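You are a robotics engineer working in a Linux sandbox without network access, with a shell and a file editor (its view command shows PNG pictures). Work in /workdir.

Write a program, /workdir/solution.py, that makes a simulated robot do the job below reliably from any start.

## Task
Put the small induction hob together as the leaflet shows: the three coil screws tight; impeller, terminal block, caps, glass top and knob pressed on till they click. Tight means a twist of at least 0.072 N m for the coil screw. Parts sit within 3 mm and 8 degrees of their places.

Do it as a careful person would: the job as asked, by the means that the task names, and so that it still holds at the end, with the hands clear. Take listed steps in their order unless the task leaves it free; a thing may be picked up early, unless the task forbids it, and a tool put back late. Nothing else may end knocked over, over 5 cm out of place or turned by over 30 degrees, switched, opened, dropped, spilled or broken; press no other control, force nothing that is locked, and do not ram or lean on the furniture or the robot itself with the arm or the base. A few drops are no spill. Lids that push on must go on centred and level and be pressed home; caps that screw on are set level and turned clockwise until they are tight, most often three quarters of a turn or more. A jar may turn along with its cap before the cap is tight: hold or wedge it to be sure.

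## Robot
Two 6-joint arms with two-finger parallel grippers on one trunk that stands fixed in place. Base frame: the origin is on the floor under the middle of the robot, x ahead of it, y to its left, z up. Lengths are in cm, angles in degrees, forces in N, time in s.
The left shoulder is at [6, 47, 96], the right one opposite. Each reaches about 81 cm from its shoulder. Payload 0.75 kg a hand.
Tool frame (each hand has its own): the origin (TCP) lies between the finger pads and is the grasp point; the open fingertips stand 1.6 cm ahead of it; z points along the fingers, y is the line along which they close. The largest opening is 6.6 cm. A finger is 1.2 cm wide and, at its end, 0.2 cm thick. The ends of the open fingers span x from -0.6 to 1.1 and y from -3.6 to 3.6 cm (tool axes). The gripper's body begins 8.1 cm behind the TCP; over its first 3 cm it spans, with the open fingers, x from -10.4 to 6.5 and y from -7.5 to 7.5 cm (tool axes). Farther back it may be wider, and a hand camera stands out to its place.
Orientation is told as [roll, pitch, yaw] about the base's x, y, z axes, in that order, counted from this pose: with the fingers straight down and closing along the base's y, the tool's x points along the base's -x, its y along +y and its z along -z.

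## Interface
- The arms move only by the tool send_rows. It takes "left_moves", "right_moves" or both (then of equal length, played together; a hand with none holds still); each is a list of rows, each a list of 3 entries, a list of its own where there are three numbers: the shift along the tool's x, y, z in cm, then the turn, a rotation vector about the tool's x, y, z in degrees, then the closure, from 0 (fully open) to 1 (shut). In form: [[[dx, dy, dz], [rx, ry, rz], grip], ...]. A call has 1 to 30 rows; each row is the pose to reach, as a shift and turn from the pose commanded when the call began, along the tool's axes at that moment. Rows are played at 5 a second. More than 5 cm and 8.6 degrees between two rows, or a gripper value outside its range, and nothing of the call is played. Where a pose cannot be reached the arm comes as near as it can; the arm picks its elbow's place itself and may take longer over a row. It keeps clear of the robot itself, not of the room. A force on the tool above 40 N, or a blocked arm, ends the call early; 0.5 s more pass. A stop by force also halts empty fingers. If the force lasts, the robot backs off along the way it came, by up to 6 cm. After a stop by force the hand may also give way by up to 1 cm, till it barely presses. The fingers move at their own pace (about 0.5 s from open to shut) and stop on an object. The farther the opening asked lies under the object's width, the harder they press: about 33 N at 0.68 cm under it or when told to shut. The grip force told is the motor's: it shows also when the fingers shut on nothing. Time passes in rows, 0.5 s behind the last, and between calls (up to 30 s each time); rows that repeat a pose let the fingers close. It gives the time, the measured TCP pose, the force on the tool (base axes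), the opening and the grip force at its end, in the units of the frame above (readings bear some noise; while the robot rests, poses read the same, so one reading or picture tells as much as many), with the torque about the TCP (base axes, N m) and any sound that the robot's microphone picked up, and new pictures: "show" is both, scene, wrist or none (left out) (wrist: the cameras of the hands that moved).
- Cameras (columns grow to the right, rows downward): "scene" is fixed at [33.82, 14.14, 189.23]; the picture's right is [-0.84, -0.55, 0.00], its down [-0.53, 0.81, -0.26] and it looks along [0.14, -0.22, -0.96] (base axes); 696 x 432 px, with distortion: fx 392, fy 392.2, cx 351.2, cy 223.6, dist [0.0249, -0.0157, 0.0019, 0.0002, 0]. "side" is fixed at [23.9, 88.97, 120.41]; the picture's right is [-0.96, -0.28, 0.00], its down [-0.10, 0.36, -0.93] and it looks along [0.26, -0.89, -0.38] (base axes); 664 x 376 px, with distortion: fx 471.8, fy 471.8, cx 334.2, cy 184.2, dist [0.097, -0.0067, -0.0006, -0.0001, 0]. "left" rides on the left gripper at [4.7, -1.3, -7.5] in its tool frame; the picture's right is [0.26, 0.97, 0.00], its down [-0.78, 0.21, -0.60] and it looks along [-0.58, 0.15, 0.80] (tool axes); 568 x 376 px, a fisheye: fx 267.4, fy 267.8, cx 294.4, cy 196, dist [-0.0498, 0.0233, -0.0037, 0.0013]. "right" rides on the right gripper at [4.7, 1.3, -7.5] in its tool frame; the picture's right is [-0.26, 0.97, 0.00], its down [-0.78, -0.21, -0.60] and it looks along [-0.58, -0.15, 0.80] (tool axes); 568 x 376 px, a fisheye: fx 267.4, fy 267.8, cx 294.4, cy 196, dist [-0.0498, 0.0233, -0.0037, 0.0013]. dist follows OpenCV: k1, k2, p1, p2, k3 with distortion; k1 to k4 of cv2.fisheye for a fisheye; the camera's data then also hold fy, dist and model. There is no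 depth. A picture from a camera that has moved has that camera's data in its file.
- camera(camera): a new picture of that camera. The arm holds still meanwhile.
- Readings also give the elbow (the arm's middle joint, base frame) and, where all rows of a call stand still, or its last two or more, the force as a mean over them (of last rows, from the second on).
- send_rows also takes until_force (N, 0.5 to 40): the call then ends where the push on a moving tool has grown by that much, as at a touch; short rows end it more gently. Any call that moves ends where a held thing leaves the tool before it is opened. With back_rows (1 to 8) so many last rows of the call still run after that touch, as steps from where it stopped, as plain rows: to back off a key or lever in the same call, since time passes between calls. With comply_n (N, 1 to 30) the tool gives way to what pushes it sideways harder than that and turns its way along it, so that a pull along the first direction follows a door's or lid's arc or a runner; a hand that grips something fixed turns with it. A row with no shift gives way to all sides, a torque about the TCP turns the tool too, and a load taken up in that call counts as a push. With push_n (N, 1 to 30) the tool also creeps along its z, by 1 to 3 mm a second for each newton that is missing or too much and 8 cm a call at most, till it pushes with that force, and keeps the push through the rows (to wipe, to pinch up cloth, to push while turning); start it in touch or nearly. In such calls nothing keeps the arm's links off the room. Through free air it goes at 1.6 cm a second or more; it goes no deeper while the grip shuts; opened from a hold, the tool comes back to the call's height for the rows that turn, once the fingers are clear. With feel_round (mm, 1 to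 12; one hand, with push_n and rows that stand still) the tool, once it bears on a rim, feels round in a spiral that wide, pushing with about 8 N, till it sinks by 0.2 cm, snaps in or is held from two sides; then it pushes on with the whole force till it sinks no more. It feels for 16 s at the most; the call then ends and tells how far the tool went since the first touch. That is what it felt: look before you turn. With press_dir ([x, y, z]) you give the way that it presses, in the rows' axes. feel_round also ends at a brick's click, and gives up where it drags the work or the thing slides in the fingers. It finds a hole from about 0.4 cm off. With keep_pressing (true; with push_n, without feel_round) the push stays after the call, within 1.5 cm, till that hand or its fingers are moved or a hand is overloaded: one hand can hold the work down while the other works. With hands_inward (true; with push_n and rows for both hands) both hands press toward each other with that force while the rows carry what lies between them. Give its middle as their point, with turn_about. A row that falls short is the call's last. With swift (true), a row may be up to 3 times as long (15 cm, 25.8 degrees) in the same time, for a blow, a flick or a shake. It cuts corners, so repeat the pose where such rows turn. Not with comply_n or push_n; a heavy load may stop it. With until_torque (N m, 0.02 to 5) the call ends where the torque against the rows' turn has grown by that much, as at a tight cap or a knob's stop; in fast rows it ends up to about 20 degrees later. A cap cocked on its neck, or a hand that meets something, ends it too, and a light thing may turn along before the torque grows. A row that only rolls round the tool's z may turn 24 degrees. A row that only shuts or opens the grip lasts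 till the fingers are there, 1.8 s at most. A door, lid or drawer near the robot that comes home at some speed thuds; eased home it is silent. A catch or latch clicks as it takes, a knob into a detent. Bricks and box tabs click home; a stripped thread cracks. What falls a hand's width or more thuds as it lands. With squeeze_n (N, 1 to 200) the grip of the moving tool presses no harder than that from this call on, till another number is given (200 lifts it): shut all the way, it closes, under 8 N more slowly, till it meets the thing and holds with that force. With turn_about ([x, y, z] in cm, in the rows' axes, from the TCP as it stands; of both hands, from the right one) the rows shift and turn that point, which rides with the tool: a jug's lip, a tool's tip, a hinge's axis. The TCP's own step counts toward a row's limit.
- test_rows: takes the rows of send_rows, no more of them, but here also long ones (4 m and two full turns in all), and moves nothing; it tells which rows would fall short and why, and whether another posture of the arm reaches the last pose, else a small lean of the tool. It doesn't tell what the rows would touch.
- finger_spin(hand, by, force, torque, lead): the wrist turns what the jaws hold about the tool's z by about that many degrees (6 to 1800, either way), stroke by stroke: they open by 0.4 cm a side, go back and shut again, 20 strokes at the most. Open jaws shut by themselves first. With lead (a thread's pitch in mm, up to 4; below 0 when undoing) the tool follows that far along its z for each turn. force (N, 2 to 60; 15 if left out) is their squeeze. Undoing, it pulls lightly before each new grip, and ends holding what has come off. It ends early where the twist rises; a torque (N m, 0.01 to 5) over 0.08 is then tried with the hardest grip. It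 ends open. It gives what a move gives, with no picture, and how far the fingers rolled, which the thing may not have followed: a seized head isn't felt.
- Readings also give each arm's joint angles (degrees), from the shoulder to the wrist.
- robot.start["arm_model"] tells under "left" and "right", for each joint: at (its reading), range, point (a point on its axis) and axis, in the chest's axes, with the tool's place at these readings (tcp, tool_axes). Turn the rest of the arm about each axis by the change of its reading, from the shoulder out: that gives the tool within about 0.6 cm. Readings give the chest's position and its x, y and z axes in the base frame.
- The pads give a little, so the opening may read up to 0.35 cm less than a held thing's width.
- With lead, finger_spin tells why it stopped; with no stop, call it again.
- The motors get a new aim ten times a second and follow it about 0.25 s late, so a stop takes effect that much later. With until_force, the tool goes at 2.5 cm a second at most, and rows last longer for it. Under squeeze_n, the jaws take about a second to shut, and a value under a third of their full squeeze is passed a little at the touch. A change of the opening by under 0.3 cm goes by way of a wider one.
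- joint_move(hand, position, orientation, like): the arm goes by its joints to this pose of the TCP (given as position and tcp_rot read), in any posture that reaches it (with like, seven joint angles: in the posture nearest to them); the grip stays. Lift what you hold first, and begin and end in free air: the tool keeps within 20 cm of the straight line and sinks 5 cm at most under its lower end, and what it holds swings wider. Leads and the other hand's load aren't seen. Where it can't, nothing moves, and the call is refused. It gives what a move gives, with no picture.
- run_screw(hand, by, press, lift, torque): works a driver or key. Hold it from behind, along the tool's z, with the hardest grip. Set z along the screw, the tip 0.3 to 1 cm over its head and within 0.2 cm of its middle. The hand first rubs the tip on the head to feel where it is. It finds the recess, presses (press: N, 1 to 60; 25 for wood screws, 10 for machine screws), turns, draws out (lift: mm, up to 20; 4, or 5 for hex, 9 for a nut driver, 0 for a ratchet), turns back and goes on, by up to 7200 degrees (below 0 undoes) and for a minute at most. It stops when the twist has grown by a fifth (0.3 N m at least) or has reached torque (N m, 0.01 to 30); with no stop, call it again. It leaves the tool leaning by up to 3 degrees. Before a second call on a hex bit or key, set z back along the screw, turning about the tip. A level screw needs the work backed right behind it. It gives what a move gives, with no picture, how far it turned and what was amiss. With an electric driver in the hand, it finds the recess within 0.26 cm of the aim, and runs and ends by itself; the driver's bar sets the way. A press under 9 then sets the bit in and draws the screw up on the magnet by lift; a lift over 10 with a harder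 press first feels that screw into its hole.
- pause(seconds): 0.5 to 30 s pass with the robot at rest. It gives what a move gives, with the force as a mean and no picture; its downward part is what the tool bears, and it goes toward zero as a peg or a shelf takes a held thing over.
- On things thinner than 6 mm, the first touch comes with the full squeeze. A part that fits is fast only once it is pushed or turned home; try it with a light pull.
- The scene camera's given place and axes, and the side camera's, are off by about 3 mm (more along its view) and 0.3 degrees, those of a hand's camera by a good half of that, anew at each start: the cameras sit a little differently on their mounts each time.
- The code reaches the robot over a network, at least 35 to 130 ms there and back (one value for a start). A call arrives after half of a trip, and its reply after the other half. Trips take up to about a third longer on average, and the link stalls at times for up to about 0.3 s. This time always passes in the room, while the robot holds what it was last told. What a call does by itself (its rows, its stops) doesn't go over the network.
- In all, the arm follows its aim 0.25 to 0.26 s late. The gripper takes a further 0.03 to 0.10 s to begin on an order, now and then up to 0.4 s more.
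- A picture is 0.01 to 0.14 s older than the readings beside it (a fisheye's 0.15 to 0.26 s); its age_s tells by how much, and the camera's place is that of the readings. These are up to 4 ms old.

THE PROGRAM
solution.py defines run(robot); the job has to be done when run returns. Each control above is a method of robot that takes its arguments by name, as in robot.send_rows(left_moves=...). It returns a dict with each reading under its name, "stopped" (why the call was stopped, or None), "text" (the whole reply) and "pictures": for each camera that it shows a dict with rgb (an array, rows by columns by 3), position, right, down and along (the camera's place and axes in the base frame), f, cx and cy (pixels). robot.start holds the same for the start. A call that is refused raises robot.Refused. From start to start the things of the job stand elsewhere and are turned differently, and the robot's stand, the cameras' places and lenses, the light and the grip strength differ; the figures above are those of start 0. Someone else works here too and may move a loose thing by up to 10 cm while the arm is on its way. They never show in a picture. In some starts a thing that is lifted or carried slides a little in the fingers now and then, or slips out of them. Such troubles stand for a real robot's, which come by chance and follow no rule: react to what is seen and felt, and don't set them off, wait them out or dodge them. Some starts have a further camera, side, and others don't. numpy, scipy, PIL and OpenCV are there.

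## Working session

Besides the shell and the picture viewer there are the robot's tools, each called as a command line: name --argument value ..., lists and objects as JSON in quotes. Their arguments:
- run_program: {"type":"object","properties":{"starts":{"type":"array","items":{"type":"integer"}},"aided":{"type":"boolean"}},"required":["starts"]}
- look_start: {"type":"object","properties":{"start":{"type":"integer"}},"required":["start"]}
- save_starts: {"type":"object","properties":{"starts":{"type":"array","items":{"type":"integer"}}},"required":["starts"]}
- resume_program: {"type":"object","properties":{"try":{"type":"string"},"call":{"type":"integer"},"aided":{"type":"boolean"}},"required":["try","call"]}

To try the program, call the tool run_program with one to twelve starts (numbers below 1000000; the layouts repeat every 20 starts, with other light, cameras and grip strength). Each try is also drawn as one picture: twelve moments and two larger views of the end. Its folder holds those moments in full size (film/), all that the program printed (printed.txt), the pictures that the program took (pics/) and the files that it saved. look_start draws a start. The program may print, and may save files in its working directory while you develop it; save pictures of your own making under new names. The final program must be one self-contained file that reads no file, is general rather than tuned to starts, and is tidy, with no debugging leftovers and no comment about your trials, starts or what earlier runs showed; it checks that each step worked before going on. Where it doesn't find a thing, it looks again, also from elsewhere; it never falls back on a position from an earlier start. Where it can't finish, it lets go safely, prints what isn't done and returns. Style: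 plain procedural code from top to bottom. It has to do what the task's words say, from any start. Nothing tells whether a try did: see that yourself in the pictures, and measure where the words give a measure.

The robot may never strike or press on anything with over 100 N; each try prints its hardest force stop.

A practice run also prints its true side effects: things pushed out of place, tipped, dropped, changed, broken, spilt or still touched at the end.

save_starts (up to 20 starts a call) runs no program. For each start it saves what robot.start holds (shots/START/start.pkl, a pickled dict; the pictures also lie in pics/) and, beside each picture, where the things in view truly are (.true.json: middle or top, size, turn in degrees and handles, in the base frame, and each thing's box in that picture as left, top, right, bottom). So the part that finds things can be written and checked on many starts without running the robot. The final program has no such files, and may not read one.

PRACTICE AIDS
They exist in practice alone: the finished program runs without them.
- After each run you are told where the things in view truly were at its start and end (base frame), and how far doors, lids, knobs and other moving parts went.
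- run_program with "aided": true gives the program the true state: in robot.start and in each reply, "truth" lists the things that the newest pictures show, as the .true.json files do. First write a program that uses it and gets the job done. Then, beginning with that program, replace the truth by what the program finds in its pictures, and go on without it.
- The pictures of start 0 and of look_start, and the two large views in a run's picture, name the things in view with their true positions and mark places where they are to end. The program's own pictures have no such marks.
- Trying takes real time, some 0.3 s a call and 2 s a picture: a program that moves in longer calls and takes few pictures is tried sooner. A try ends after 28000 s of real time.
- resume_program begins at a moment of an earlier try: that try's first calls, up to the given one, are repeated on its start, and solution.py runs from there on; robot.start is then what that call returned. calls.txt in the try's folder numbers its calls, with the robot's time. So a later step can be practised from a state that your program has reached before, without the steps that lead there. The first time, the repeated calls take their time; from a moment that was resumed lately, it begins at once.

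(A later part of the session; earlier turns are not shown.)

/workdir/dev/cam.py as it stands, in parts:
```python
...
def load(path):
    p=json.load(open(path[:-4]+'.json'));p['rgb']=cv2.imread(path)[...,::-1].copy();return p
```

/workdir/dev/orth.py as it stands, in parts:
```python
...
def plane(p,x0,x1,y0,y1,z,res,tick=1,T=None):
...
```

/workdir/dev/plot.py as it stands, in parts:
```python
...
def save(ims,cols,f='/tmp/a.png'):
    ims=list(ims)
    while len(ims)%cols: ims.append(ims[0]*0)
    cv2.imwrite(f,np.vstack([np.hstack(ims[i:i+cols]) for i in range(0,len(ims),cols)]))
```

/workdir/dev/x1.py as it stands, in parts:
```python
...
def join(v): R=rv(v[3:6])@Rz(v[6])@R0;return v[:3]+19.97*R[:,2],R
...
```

```bash
cd /workdir && cat dev/x2.py dev/cam.py dev/kba2.py dev/g17.py dev/geo.py dev/fing.py dev/mont.py dev/orth.py
```

```text
import pickle,time
np.set_printoptions(suppress=True,linewidth=200,precision=2)
LOG=[];TAG=['']
class Spy:
    def __init__(s,r): s.r=r;s.start=r.start;s.Refused=r.Refused;s.last=r.start;s.note('start',{},r.start)
    def note(s,n,kw,r):
        if 'time' in r: s.last=r
        d={k:v for k,v in {**s.last,**r}.items() if k!='pictures'};d['pictures']={c:dict(p) for c,p in (r.get('pictures') or {}).items()};d['tag']=TAG[0];d['call']=n;d['kw']={k:v for k,v in kw.items() if 'moves' not in k}
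        d['aim']={h:a.aim.copy() for h,a in arms.items() if hasattr(a,'aim')};LOG.append(d)
        x=' | '.join(l for l in r['text'].split('\n') if not any(l.startswith(k) for k in ('time','left_','right_','chest','left joints allow','right joints allow')))
        if x and n not in('camera','start'): print('  [%d] %s'%(len(LOG)-1,x[:300]))
        return r
    def __getattr__(s,n): return lambda **kw:s.note(n,kw,getattr(s.r,n)(**kw))
def snap(c,tag='x'): TAG[0]=tag;link.robot.camera(camera=c);print('pic',len(LOG)-1,c,tag)
def say(a,t=''): print(len(LOG)-1,t,'t',link.time,'tip',carry(a.pose,FINGERTIP),'miss',miss(a,aimed(a)),'F',a.force,'gap',a.gap,a.grip_force)
def lean_for(a,tip,yaw=None):
    yaw=bearing(np.array(tip)-a.shoulder) if yaw is None else yaw
    for l in range(0,70):
        if can_reach(a,hand_at(tip,yaw,l)): return hand_at(tip,yaw,l)
def run(robot):
    connect(Spy(robot))
    arms['left'].errors=np.array([-0.32,0.14,0.1,2.34,0.83,-5.21,0.13,-0.04,-0.03,0.02,0.04,-0.05,0.19,-0.35,-0.18,0.07,-0.02]);arms['right'].errors=np.array([-0.33,0.09,-0.02,1.6,-0.06,1.49,0.,-0.03,0.03,-0.02,0.01,0.2,0.04,0.13,-0.07,-0.14,-0.03])
    for a in arms.values(): a.errors[8:10]+=(.1,-.23)
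    try: explore(arms['left'],arms['right'])
    finally: pickle.dump(LOG,open('log.pkl','wb'))
import numpy as np, cv2, json, pickle
def camR(p): return np.array([p['right'],p['down'],p['along']],float).T
def Kof(p): return np.array([[p['f'],0,p['cx']],[0,p.get('fy',p['f']),p['cy']],[0,0,1.]])
def project(p,X):
    X=np.asarray(X,float); sh=X.shape[:-1]
    c=(X.reshape(-1,3)-np.array(p['position']))@camR(p)
    d=np.array(p['dist'])
    if p['model']=='fisheye':
        r=np.hypot(c[:,0],c[:,1])+1e-12; t=np.arctan2(r,c[:,2])
        td=t*(1+d[0]*t**2+d[1]*t**4+d[2]*t**6+d[3]*t**8)
        x=c[:,0]/r*td;y=c[:,1]/r*td
    else:
        a=c[:,0]/c[:,2];b=c[:,1]/c[:,2];r2=a*a+b*b
        k=1+d[0]*r2+d[1]*r2**2+d[4]*r2**3
        x=a*k+2*d[2]*a*b+d[3]*(r2+2*a*a);y=b*k+d[2]*(r2+2*b*b)+2*d[3]*a*b
    return np.stack([p['f']*x+p['cx'],p['fy']*y+p['cy']],-1).reshape(sh+(2,))
def rays(p,uv):
    uv=np.asarray(uv,float); sh=uv.shape[:-1]; uv=uv.reshape(-1,2)
    d=np.array(p['dist'])
    if p['model']=='fisheye':
        x=(uv[:,0]-p['cx'])/p['f'];y=(uv[:,1]-p['cy'])/p['fy'];td=np.hypot(x,y)+1e-12;t=td.copy()
        for _ in range(8):
            t-=(t*(1+d[0]*t**2+d[1]*t**4+d[2]*t**6+d[3]*t**8)-td)/(1+3*d[0]*t**2+5*d[1]*t**4+7*d[2]*t**6+9*d[3]*t**8)
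        c=np.stack([x/td*np.sin(t),y/td*np.sin(t),np.cos(t)],-1)
    else:
        n=cv2.undistortPoints(uv[:,None],Kof(p),d)[:,0]; c=np.c_[n,np.ones(len(n))]; c/=np.linalg.norm(c,axis=1)[:,None]
    return (c@camR(p).T).reshape(sh+(3,))
def onz(p,uv,z):
    r=rays(p,uv);o=np.array(p['position']);return o+r*((z-o[2])/r[...,2])[...,None]
def tri(obs):
    A=np.zeros((3,3));b=np.zeros(3)
    for p,uv in obs:
        r=rays(p,uv);M=np.eye(3)-np.outer(r,r);A+=M;b+=M@np.array(p['position'])
    return np.linalg.solve(A,b)
def load(path):
    p=json.load(open(path[:-4]+'.json'));p['rgb']=cv2.imread(path)[...,::-1].copy();return p
# kinematic bundle adjustment straight on grain matches; writes calibrated pictures
import sys;sys.path.insert(0,'/workdir/dev')
from ba import *;from kin import *
np.set_printoptions(suppress=True,linewidth=160)
NP=17
SIG=np.r_[.3,.3,.3,3,.5,3,.3,.3,[.1]*3,[.25]*3,[.25]*3]
def model(p,x):
    h=p['cam'];q0=p['raw'];t,R,q=p['t'],p['R'],p['q']
    a,A,e,w=fk(h,q,True);r=lambda v:np.hypot(*(v-SH[h])[:2])
    b,B=fk(h,q+x[:6]+np.array([0,x[6]*(r(w)+r(e))/70,x[7]*(r(w)-r(e))/30,0,0,0]));b=b+x[8:11]
    Rd=B@A.T;o=dict(p);o['position']=t+b-a+Rd@(q0['position']-t)+B@x[11:14];o['right'],o['down'],o['along']=(Rd@camR(q0)@rv(x[14:17])).T
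    o['tcp']=(t+b-a,Rd@R);return o
def gather(run):
    L=pickle.load(open(glob.glob(f'/workdir/runs/{run}*')[0]+'/log.pkl','rb'))
    return [dict(p,cam=c,idx=(run,i),tag=d['tag'],raw={k:v for k,v in p.items() if k!='rgb'},t=np.array(d[c+'_position']),R=rotm(d[c+'_tcp_rot']),q=joints(c,d),gap=d[c+'_finger_gap']) for i,d in enumerate(L) for c,p in d['pictures'].items() if c in SH]
if __name__=='__main__':
    A=sum([gather(r) for r in sys.argv[2:]],[]);P0=[p for p in A if p['gap']>6.4 and p['tag'] in('sv','start') and not(p['idx'][0]=='003' and 28<=p['idx'][1]<=31)]
    masks=pickle.load(open('/workdir/dev/masks.pkl','rb'));x={h:np.zeros(NP) for h in SH};off={'left':0,'right':NP}
    for a in [(.25,12,9,8,.6,False),(.2,12,5,10,.6,False),(.1,16,7,20,.55),(.08,14,3,18,.55)]:
        obs,X=match([model(p,x[p['cam']]) for p in P0],masks,*a);ci=obs[:,0].astype(int);pi=obs[:,1].astype(int)
        for it in range(8):
            r=np.zeros((len(obs),2));J=np.zeros((len(obs),2,NP+2));cols=np.zeros((len(obs),NP+2),int)
            for c,p in enumerate(P0):
                k=ci==c;h=p['cam']
                if not k.any(): continue
                m=model(p,x[h]);Y=X[pi[k]];u=project(m,Y);r[k]=obs[k,2:]-u
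                for j in range(NP): J[k,:,j]=(project(model(p,x[h]+np.eye(NP)[j]*1e-4),Y)-u)/1e-4
                for j in range(2): J[k,:,NP+j]=(project(m,Y+np.eye(3)[j]*1e-4)-u)/1e-4
                cols[k,:NP]=off[h]+np.arange(NP);cols[k,NP:]=2*NP+2*pi[k,None]+np.arange(2)
            e=np.linalg.norm(r,axis=1);w=2/np.sqrt(1+(e/max(.5,1.5*np.median(e)))**2)
            M=sp.csr_matrix(((J*w[:,None,None]).ravel(),(np.repeat(np.arange(2*len(obs)),NP+2),np.repeat(cols[:,None],2,1).ravel())),shape=(2*len(obs),2*NP+2*len(X)))
            pw=np.r_[1/SIG,1/SIG,np.full(2*len(X),1e-3)]
            d=spl.spsolve((M.T@M+sp.diags(pw**2)).tocsc(),M.T@(r*w[:,None]).ravel()-pw**2*np.r_[x['left'],x['right'],np.zeros(2*len(X))])
            x['left']+=d[:NP];x['right']+=d[NP:2*NP];X[:,:2]+=d[2*NP:].reshape(-1,2)
        print(len(e),np.median(e))
    for h in SH: print(h,x[h].round(3))
    print([(p['idx'][1],round(float(np.median(e[ci==c])),2)) for c,p in enumerate(P0) if (ci==c).sum()>5 and np.median(e[ci==c])>.5])
    pickle.dump(x,open(f'/workdir/dev/cal{sys.argv[1]}.pkl','wb'))
import sys;sys.path.insert(0,'/workdir/dev')
from kba2 import *;from orth import plane;from plot import save
x=pickle.load(open('/workdir/dev/cal17.pkl','rb'));masks=pickle.load(open('/workdir/dev/masks.pkl','rb'))
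ALL=[model(p,x[p['cam']]) for p in gather('003')+gather('004') if not(p['idx'][0]=='004' and p['idx'][1]>73) and not(p['idx'][0]=='003' and 28<=p['idx'][1]<=31)]
PS=[p for p in ALL if p['gap']>6.4]
def best(c,r,key=lambda d,s:d/s):
    c=np.array(c,float);out=[]
    for p in PS:
        uv=project(p,c+np.array([[a,b,0] for a in(-r,0,r) for b in(-r,0,r)])).round().astype(int)
        if (uv<0).any() or (uv>=[568,376]).any() or not masks[p['cam']][uv[:,1],uv[:,0]].all(): continue
        d=np.linalg.norm(p['position']-c);out.append((key(d,(p['position'][2]-c[2])/d),len(out),p))
    return [o[2] for o in sorted(out)]
# refine solids' dimensions on calibrated pictures
import sys;sys.path.insert(0,'/workdir/dev')
from cam import *;from plot import save
exec(open('/workdir/src/a_math.py').read());exec(open('/workdir/src/b_solids.py').read())
def grads(p):
    if 'g' not in p:
        im=cv2.GaussianBlur(np.log(p['rgb'].astype(np.float32)+40),(0,0),.6)
        p['g']=cv2.Scharr(im,-1,1,0)/32,cv2.Scharr(im,-1,0,1)/32
    return p['g']
def vis(p,shape,T,others=()):
    eye=carry(inv(T),p['position']);E=edges_of(shape,eye);E=E[~hidden_by(shape,E[:,:3],eye,-.03)]
    W=carry(T,E[:,:3]);uv=project(p,W);ok=((uv>4)&(uv<np.array(p['rgb'].shape[1::-1])-5)).all(1)
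    ok[ok]=p['free'][uv[ok,1].astype(int),uv[ok,0].astype(int)]
    for s,U in others: ok&=~hidden_by(s,carry(inv(U),W),carry(inv(U),p['position']),.1)
    return E[ok],uv[ok]
def refine(shape,T,ps,others=(),fixed=(),its=(3,2,1.5,1,1,.7,.7),maxd=26,pose_only=False):
    shape=list(shape)
    for sg in its:
        n=6*len(shape)+3;H=np.zeros((n,n));b=np.zeros(n);cnt=np.zeros((3*len(shape),2))
        for p in ps:
            E,uv=vis(p,shape,T,others);k=norm(carry(T,E[:,:3])-p['position'],axis=1)<maxd;E=E[k];uv=uv[k]
            if len(E)<5: continue
            D=np.stack([(project(p,carry(T,E[:,:3]+np.eye(3)[j]*1e-3))-uv)*1e3 for j in range(3)],-1)
            t=np.einsum('nij,nj->ni',D,E[:,3:6]);t/=norm(t,axis=1)[:,None];nn=t[:,::-1]*[1,-1];J=np.einsum('ni,nij->nj',nn,D)
            s=np.arange(-8,8.1,.5);xy=(uv[:,None]+s[None,:,None]*nn[:,None]).astype(np.float32)
            gx,gy=[cv2.remap(g,xy[...,0],xy[...,1],cv2.INTER_CUBIC) for g in grads(p)]
            gn=((gx*nn[:,None,:1]+gy*nn[:,None,1:])**2).sum(-1);gt=((gx*t[:,None,:1]+gy*t[:,None,1:])**2).sum(-1)
            a,c,d=gn[:,:-2],gn[:,1:-1],gn[:,2:];pk=(c>a)&(c>=d);pos=s[1:-1]+np.where(pk,.25*(a-d)/(a+d-2*c-1e-12),0)
            g=np.maximum(c-2*gt[:,1:-1],0);w=pk*g/(g+.03**2)*np.exp(-pos**2/2/sg**2);ws=w.sum(1);w*=np.sqrt(g);r=(w*pos).sum(1)/(w.sum(1)+1e-12);w=ws/(ws+.3)
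            A=np.zeros((len(E),n));idx=E[:,6].astype(int);np.add.at(cnt,idx,np.c_[np.minimum(ws,1),np.ones(len(w))])
            for i,so in enumerate(shape):
                k=idx//3==i;sp=turn(z=so.yaw)[:2,:2];loc=(E[k,:2]-(so.x,so.y))@sp/(so.hx,so.hy);Jl=J[k,:2]@sp*loc
                if so.hx==so.hy: Jl=np.c_[Jl.sum(1),0*Jl[:,0]]
                A[k,6*i:6*i+6]=np.c_[J[k,:2],Jl,J[k,2]*(idx[k]%3==1),J[k,2]*(idx[k]%3==0)]
            A[:,-3:]=np.c_[J[:,:2],(J[:,1]*E[:,0]-J[:,0]*E[:,1])*np.pi/180]
            H+=A.T@(A*w[:,None]);b+=A.T@(w*r)
        pr=np.r_[np.full(n-3,1e9 if pose_only else 150.),[1e-2]*2,1]
        for i,so in enumerate(shape):
            if i in fixed or so.x==so.y==0: pr[6*i:6*i+2]=1e9
        d=np.linalg.solve(H+np.diag(pr),b);T=T@shift(*d[-3:-1])@turn(z=d[-1])
        for i,so in enumerate(shape):
            e=d[6*i:6*i+6].round(4);hx=max(.03,so.hx+e[2]);hy=hx if so.hx==so.hy else max(.03,so.hy+e[3]);z1=so.z1+e[5]
            shape[i]=so._replace(x=so.x+e[0],y=so.y+e[1],hx=hx,hy=hy,corner=hx if so.corner==so.hx else so.corner,z0=z1 if so.z0==so.z1 else so.z0+e[4],z1=z1)
    print('pose',T[:3,3].round(2),round(yaw_of(T),2))
    if not pose_only:
      for i,so in enumerate(shape):
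        if so.use!='o': print(f'  {i} xy {so.x:.2f} {so.y:.2f} h {so.hx:.2f} {so.hy:.2f} z {so.z0:.2f} {so.z1:.2f}',' '.join(f'{l}{c[0]/c[1]:.2f}' for l,c in zip('tbs',cnt[3*i:3*i+3]) if c[1]))
    return shape,T
def zoom(p,c,r,size=400,pts=None,gain=1):
    a=np.array(c)-p['position'];d=norm(a);a/=d;u=np.cross(a,[0,0,1]);u/=norm(u);v=np.cross(a,u);s=np.linspace(-r,r,size)
    uv=project(p,np.array(c)+s[None,:,None]*u+s[:,None,None]*v).astype(np.float32);im=cv2.remap(p['rgb'],uv[...,0],uv[...,1],cv2.INTER_CUBIC)[...,::-1].copy()
    if gain!=1: im=(255*(im/255)**(1/gain)).astype(np.uint8)
    if pts is not None:
        q=pts-p['position'];q=np.c_[q@u,q@v]*d/(q@a)[:,None]
        for x,y in (q/r+1)/2*(size-1): cv2.circle(im,(int(round(x)),int(round(y))),1,(255,0,255),-1)
    return im
def over(p,shape,T,c,r,size=400,others=(),gain=1): return zoom(p,carry(T,c),r,size,carry(T,vis(p,shape,T,others)[0][:,:3]),gain)
import sys;sys.path.insert(0,'/workdir/dev')
from geo import *;from kin import *;from kba2 import gather
np.set_printoptions(suppress=True,linewidth=160,precision=3)
P=[]
def local(p,t,R): 
    o=dict(p);o['position']=(np.array(p['position'])-t)@R;o['right'],o['down'],o['along']=(R.T@camR(p)).T;return o
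for i in range(20):
    s=pickle.load(open(f'/workdir/shots/{i}/start.pkl','rb'))
    for k,h in enumerate(SH): P.append(dict(local(s['pictures'][h],np.array(s[h+'_position']),rotm(s[h+'_tcp_rot'])),gap=s[h+'_finger_gap'],k=2*i+k))
for k in(0,1): print(np.mean([p['position'] for p in P[k::2]],0),np.std([p['position'] for p in P[k::2]],0),np.mean([camR(p) for p in P[k::2]],0).T,np.std([camR(p) for p in P[k::2]],0).max())
for p in gather('004'):
    if 29<=p['idx'][1]<=32: P+=[dict(local(p,p['t'],p['R']),k=35)]*2
def edges(m,gap):
    xa,xb,zt,xd,xc,t0,t1,xe,dy=m;E=[]
    for s in(-1,1):
        y=lambda t:s*(gap/2+dy+t)
        L=[((xb,y(t0),zt),(xe,y(t1),-3),25)]
        if gap>4: L+=[((xa,y(0),zt),(xb,y(0),zt),7),((xa,y(0),zt),(xd,y(0),-3),25)]
        for a,b,n in L:
            a=np.array(a);b=np.array(b);u=np.linspace(.2 if n==7 else .04,.8,n)[:,None];E.append(np.c_[a+(b-a)*u,(b-a)+0*u])
    return np.vstack(E)
def peaks(p,uv,nn,sg):
    t=nn[:,::-1]*[-1,1];s=np.arange(-20,20.1,.5);xy=(uv[:,None]+s[None,:,None]*nn[:,None]).astype(np.float32)
    gx,gy=[cv2.remap(g,xy[...,0],xy[...,1],cv2.INTER_CUBIC) for g in p['g']]
    gn=((gx*nn[:,None,:1]+gy*nn[:,None,1:])**2).sum(-1);gt=((gx*t[:,None,:1]+gy*t[:,None,1:])**2).sum(-1)
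    a,c,d=gn[:,:-2],gn[:,1:-1],gn[:,2:];pk=(c>a)&(c>=d);pos=s[1:-1]+np.where(pk,.25*(a-d)/(a+d-2*c-1e-12),0)
    g=np.maximum(c-4*gt[:,1:-1],0);w=pk*g/(g+.03**2)*np.exp(-pos**2/2/sg**2);ws=w.sum(1);w*=np.sqrt(g);return (w*pos).sum(1)/(w.sum(1)+1e-12),ws/(ws+.3)
for p in P:
    im=cv2.GaussianBlur(p['rgb'].astype(np.float32)/128,(0,0),.6);p['g']=cv2.Scharr(im,-1,1,0)/32,cv2.Scharr(im,-1,0,1)/32
m0=np.array([-.2,.8,1.55,-1.1,2.1,.15,1.6,2.1,.03]);m=m0.copy();X=np.zeros((40,6));pw=np.r_[1/np.array([.3,.3,.3,.3,.3,.1,1,.05,.1]),np.tile([1/.15]*3+[1/.15]*3,40)]
f=lambda p,m,x:project(p,carry(nudge(x),edges(m,p['gap'])[:,:3]))
for sg in(7,7,5,5,4,3,3,2,2,1.5,1,1,1):
    H=np.diag(pw**2);b=-pw**2*np.r_[m-m0,X.ravel()];rs=[]
    for p in P:
        k=p['k'];E=edges(m,p['gap']);uv=f(p,m,X[k]);t=project(p,E[:,:3]+E[:,3:]*1e-3)-project(p,E[:,:3]);t/=norm(t,axis=1)[:,None];nn=t[:,::-1]*[1,-1]
        r,w=peaks(p,uv,nn,sg);J=np.zeros((len(r),len(pw)));w=w/sg**2*.5
        for j in range(9): J[:,j]=((f(p,m+np.eye(9)[j]*1e-3,X[k])-uv)*nn).sum(1)*1e3
        for j in range(6): J[:,9+6*k+j]=((f(p,m,X[k]+np.eye(6)[j]*1e-3)-uv)*nn).sum(1)*1e3
        H+=J.T@(J*w[:,None]);b+=J.T@(w*r);rs+=list(abs(r))
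    d=np.linalg.solve(H,b);m+=d[:9];X+=d[9:].reshape(-1,6)
print(m,np.median(rs),X.std(0),X[34],X[35],X[::2].mean(0),X[1::2].mean(0),sep='\n')
ims=[]
for p in P[:2]+P[40::2]:
    im=cv2.resize((255*(p['rgb'][...,::-1]/255)**.6).astype(np.uint8),None,fx=2,fy=2,interpolation=cv2.INTER_CUBIC)
    for u in f(p,m,X[p['k']]): cv2.circle(im,tuple((u*2+.5).round().astype(int)),1,(255,0,255),-1)
    ims.append(im[220:560,280:920])
save(ims,3)
import sys;sys.path.insert(0,'/workdir/dev')
from cam import *
import glob
run=glob.glob(f'/workdir/runs/{sys.argv[1]}*')[0];cols=int(sys.argv[2]);sc=float(sys.argv[3])
L=pickle.load(open(run+'/log.pkl','rb'))
ims=[]
for a in sys.argv[4:]:
    i=int(a)
    for c,p in L[i]['pictures'].items():
        im=p['rgb'][...,::-1]
        im=im[::-1,::-1] if p['model']=='fisheye' else cv2.resize(im,(568,376))
        im=cv2.resize(im,None,fx=sc,fy=sc,interpolation=cv2.INTER_CUBIC)
        cv2.putText(im,a,(5,25),0,.9,(0,255,255),2);ims.append(im)
while len(ims)%cols: ims.append(ims[0]*0)
cv2.imwrite('/tmp/a.png',np.vstack([np.hstack(ims[i:i+cols]) for i in range(0,len(ims),cols)]))
import sys;sys.path.insert(0,'/workdir/dev')
from cam import *
def plane(p,x0,x1,y0,y1,z,res,tick=1,T=None):
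    xs=np.arange(x1,x0,-res);ys=np.arange(y1,y0,-res)
    G=np.stack(np.broadcast_arrays(xs[:,None],ys[None],z),-1)
    if T is not None: G=G@T[1].T+T[0]
    uv=project(p,G).astype(np.float32);im=cv2.remap(p['rgb'],uv[...,0],uv[...,1],cv2.INTER_CUBIC)[...,::-1].copy()
    o=im.copy()
    for x in np.arange(np.ceil(x0/tick)*tick,x1,tick):
        i=int(round((x1-x)/res));cv2.line(o,(0,i),(9999,i),(255,255,0),1)
    for y in np.arange(np.ceil(y0/tick)*tick,y1,tick):
        i=int(round((y1-y)/res));cv2.line(o,(i,0),(i,9999),(255,255,0),1)
    im=cv2.addWeighted(im,.85,o,.15,0)
    for x in np.arange(np.ceil(x0/tick)*tick,x1,tick): cv2.putText(im,f'{x:g}',(0,int((x1-x)/res)),0,.4,(0,255,255))
    for y in np.arange(np.ceil(y0/tick)*tick,y1,tick): cv2.putText(im,f'{y:g}',(int((y1-y)/res),10),0,.4,(0,255,255))
    return im
```

View /workdir/start0/pics/000_scene.png

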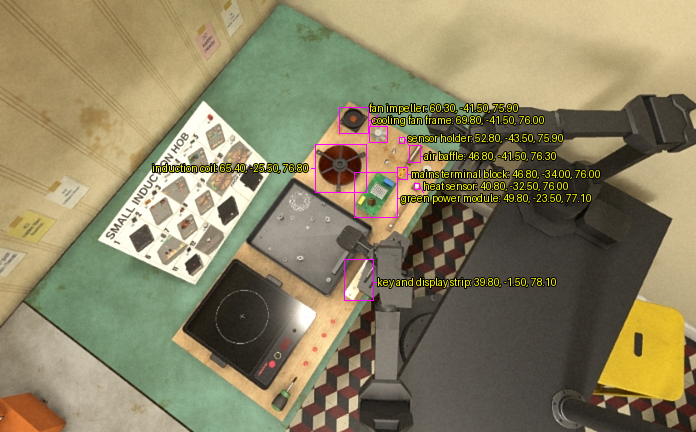

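```bash
cd /workdir && python - <<'E'
import pickle,glob
for r in ('002','003','004','008'):
    L=pickle.load(open(glob.glob(f'runs/{r}*')[0]+'/log.pkl','rb'))
    print(r,[(i,''.join(c[0] for c in d['pictures']),d['tag']) for i,d in enumerate(L) if d['pictures']])
E
cat dev/plot.py; cat shots/0/pics/*scene*.true.json | head -50; ls shots/0 shots/0/pics
```

```text
002 [(0, 'srls', 'start'), (2, 'l', 'leaflet'), (3, 'l', 'leaflet'), (4, 'l', 'leaflet'), (5, 'l', 'leaflet'), (7, 'r', 'leaflet'), (8, 'r', 'leaflet'), (10, 's', ''), (11, 's', '')]
003 [(0, 'srls', 'start'), (2, 'r', 'sv'), (3, 'r', 'sv'), (4, 'r', 'sv'), (5, 'r', 'sv'), (6, 'r', 'sv'), (7, 'r', 'sv'), (8, 'r', 'sv'), (9, 'r', 'sv'), (10, 'r', 'sv'), (11, 'r', 'sv'), (12, 'r', 'sv'), (13, 'r', 'sv'), (14, 'r', 'sv'), (15, 'r', 'sv'), (16, 'r', 'sv'), (17, 'r', 'sv'), (18, 'r', 'sv'), (19, 'r', 'sv'), (20, 'r', 'sv'), (21, 'r', 'sv'), (22, 'r', 'sv'), (23, 'r', 'sv'), (24, 'r', 'sv'), (25, 'r', 'sv'), (26, 'r', 'sv'), (27, 'r', 'sv'), (28, 'r', 'sv'), (29, 'r', 'sv'), (30, 'r', 'sv'), (31, 'r', 'sv'), (32, 'r', 'sv'), (33, 'r', 'sv'), (34, 'r', 'sv'), (35, 'r', 'sv'), (36, 'r', 'sv'), (37, 'r', 'sv'), (38, 'r', 'sv'), (39, 'r', 'sv'), (40, 'r', 'sv'), (42, 's', ''), (43, 's', ''), (44, 'l', 'sv'), (45, 'l', 'sv'), (46, 'l', 'sv'), (47, 'l', 'sv'), (48, 'l', 'sv'), (49, 'l', 'sv'), (50, 'l', 'sv'), (51, 'l', 'sv'), (52, 'l', 'sv'), (53, 'l', 'sv'), (54, 'l', 'sv'), (55, 'l', 'sv'), (56, 'l', 'sv'), (57, 'l', 'sv'), (58, 'l', 'sv'), (59, 'l', 'sv'), (60, 'l', 'sv'), (61, 'l', 'sv'), (62, 'l', 'sv'), (63, 'l', 'sv'), (64, 'l', 'sv'), (65, 'l', 'sv')]
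004 [(0, 'srls', 'start'), (2, 'r', 'sv'), (3, 'r', 'sv'), (4, 'r', 'sv'), (5, 'r', 'sv'), (6, 'r', 'sv'), (7, 'r', 'sv'), (8, 'r', 'sv'), (9, 'r', 'sv'), (10, 'r', 'sv'), (11, 'r', 'sv'), (12, 'r', 'sv'), (13, 'r', 'sv'), (14, 'r', 'sv'), (15, 'r', 'sv'), (16, 'r', 'sv'), (17, 'r', 'sv'), (18, 'r', 'sv'), (19, 'r', 'sv'), (20, 'r', 'sv'), (21, 'r', 'sv'), (22, 'r', 'sv'), (24, 'r', 'sv'), (25, 'r', 'sv'), (26, 'r', 'sv'), (27, 'r', 'sv'), (29, 'r', 'sv'), (30, 'r', 'sv'), (31, 'r', 'sv'), (32, 'r', 'sv'), (33, 'r', 'sv'), (34, 'r', 'sv'), (74, 'r', ''), (75, 'r', ''), (76, 'sr', ''), (80, 's', ''), (81, 's', ''), (83, 's', ''), (86, 'sr', '')]
008 [(0, 'srls', ''), (6, 'r', 'low'), (8, 'r', 'low')]
import cv2,numpy as np
COL=[(0,0,220),(0,150,0),(220,0,0),(0,150,220),(180,0,180),(150,150,0)]
def plot(series,w=620,h=380,title='',line=True):
    im=np.full((h,w,3),255,np.uint8);series=[(np.arange(len(s)),np.array(s)) if not isinstance(s,tuple) else s for s in series]
    X=np.concatenate([s[0] for s in series]);Y=np.concatenate([s[1] for s in series])
    fx=lambda x:int(45+(x-X.min())/(np.ptp(X)+1e-9)*(w-55));fy=lambda y:int(h-20-(y-Y.min())/(np.ptp(Y)+1e-9)*(h-40))
    for y in np.linspace(Y.min(),Y.max(),6): cv2.line(im,(45,fy(y)),(w,fy(y)),(220,)*3);cv2.putText(im,f'{y:.2f}',(0,fy(y)),0,.4,(0,0,0))
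    for x in np.linspace(X.min(),X.max(),6): cv2.putText(im,f'{x:.1f}',(fx(x)-25,h-4),0,.4,(0,0,0))
    for (x,y),c in zip(series,COL*9):
        p=[(fx(a),fy(b)) for a,b in zip(x,y)]
        if line: cv2.polylines(im,[np.array(p)],False,c,1,16)
        for q in p: cv2.circle(im,q,2,c,-1)
    cv2.putText(im,title,(60,14),0,.5,(0,0,0));return im
def save(ims,cols,f='/tmp/a.png'):
    ims=list(ims)
    while len(ims)%cols: ims.append(ims[0]*0)
    cv2.imwrite(f,np.vstack([np.hstack(ims[i:i+cols]) for i in range(0,len(ims),cols)]))
{"time_s": 0.0, "things": [{"name": "cooling fan frame", "centre": [69.8, -41.5, 76.0], "size": [7.0, 7.0, 1.7], "yaw": -90.0, "tilt": 0, "foot_top_z": [75.2, 76.9], "box": [339, 107, 368, 133]}, {"name": "green power module", "centre": [49.8, -23.5, 77.1], "size": [13.0, 7.2, 1.9], "yaw": -90.0, "tilt": 0, "foot_top_z": [76.2, 78.1], "box": [354, 172, 397, 217]}, {"name": "key and display strip", "centre": [39.8, -1.5, 78.1], "size": [17.0, 3.2, 3.8], "yaw": -90.0, "tilt": 0, "foot_top_z": [76.2, 80.0], "box": [344, 259, 373, 300]}, {"name": "touch key spring", "centre": [52.8, -34.5, 76.0], "size": [1.2, 1.2, 1.7], "yaw": -90.0, "tilt": 0, "foot_top_z": [75.2, 76.9]}, {"name": "touch key spring", "centre": [52.8, -39.0, 76.0], "size": [1.2, 1.2, 1.7], "yaw": -90.0, "tilt": 0, "foot_top_z": [75.2, 76.9]}, {"name": "air baffle", "centre": [46.8, -41.5, 76.3], "size": [6.0, 0.3, 2.3], "yaw": -90.0, "tilt": 0, "foot_top_z": [75.2, 77.5], "box": [409, 145, 420, 162]}, {"name": "induction coil", "centre": [65.4, -25.5, 76.8], "size": [16.1, 15.7, 1.2], "yaw": -90.0, "tilt": 0, "foot_top_z": [76.2, 77.4], "box": [315, 144, 366, 192]}, {"name": "sensor holder", "centre": [52.8, -43.5, 75.9], "size": [1.6, 1.6, 1.5], "yaw": -90.0, "tilt": 0, "foot_top_z":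 [75.2, 76.7], "box": [399, 137, 404, 143]}, {"name": "heat sensor", "centre": [40.8, -32.5, 76.0], "size": [1.6, 1.6, 1.4], "yaw": -90.0, "tilt": 0, "foot_top_z": [75.3, 76.7], "box": [414, 183, 419, 189]}, {"name": "fan impeller", "centre": [60.3, -41.5, 75.9], "size": [5.5, 5.7, 1.4], "yaw": -90.0, "tilt": 0, "foot_top_z": [75.2, 76.6], "box": [369, 126, 387, 142]}, {"name": "red retaining cap", "centre": [39.8, 15.0, 75.8], "size": [1.2, 1.2, 1.2], "yaw": -90.0, "tilt": 0, "foot_top_z": [75.2, 76.4]}, {"name": "red retaining cap", "centre": [39.8, 19.4, 75.8], "size": [1.2, 1.2, 1.2], "yaw": -90.0, "tilt": 0, "foot_top_z": [75.2, 76.4]}, {"name": "red retaining cap", "centre": [39.8, 23.8, 75.8], "size": [1.2, 1.2, 1.2], "yaw": -90.0, "tilt": 0, "foot_top_z": [75.2, 76.4]}, {"name": "red retaining cap", "centre": [39.8, 28.2, 75.8], "size": [1.2, 1.2, 1.2], "yaw": -90.0, "tilt": 0, "foot_top_z": [75.2, 76.4]}, {"name": "mains terminal block", "centre": [46.8, -34.0, 76.0], "size": [3.6, 1.6, 1.7], "yaw": -90.0, "tilt": 0, "foot_top_z": [75.2, 76.9], "box": [397, 167, 407, 179]}, {"name": "coil screw", "centre": [40.8, -17.5, 75.8], "size": [0.9, 0.9, 1.3], "yaw": -90.0, "tilt": 0, "foot_top_z": [75.2, 76.5]}]}shots/0:
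pics
start.pkl

shots/0/pics:
000_left.json
000_left.png
000_left.true.json
000_right.json
000_right.png
000_right.true.json
000_scene.json
000_scene.png
000_scene.true.json
000_side.json
000_side.png
000_side.true.json
```

```bash
cd /workdir && python dev/mont.py 003 4 0.75 3 6 9 12 15 18 21 24 33 36 39 45 48 51 54 57
```

```text
(no output)
```

View /tmp/a.png

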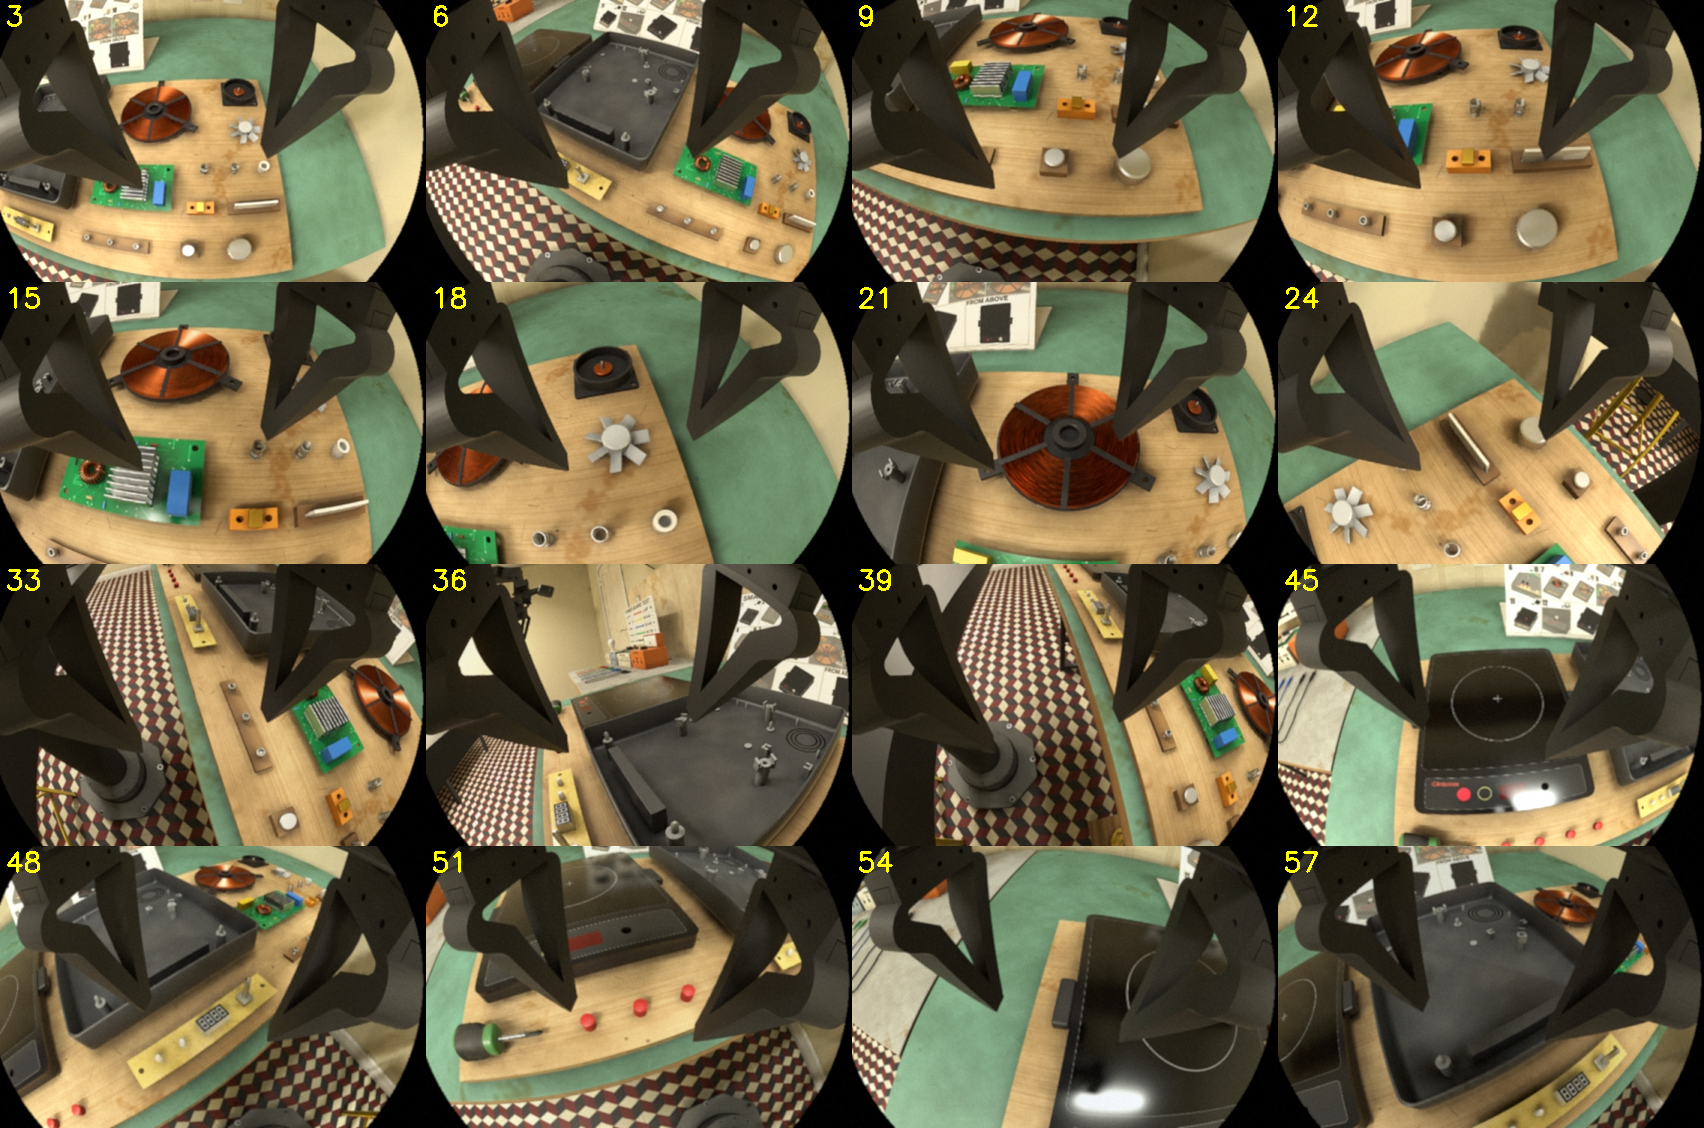

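```bash
cd /workdir && python dev/mont.py 002 2 1.5 3 4 7 8 && python - <<'E'
import sys;sys.path.insert(0,'/workdir/dev')
from cam import *;from orth import plane;from plot import save
ims=[]
for i in range(20):
    s=pickle.load(open(f'/workdir/shots/{i}/start.pkl','rb'))
    ims.append(plane(s['pictures']['scene'],32,82,-50,48,78,.22,10))
    cv2.putText(ims[-1],str(i),(20,40),0,.9,(0,255,255),2)
save(ims,4,'/tmp/b.png')
E
```

```text
(no output)
```

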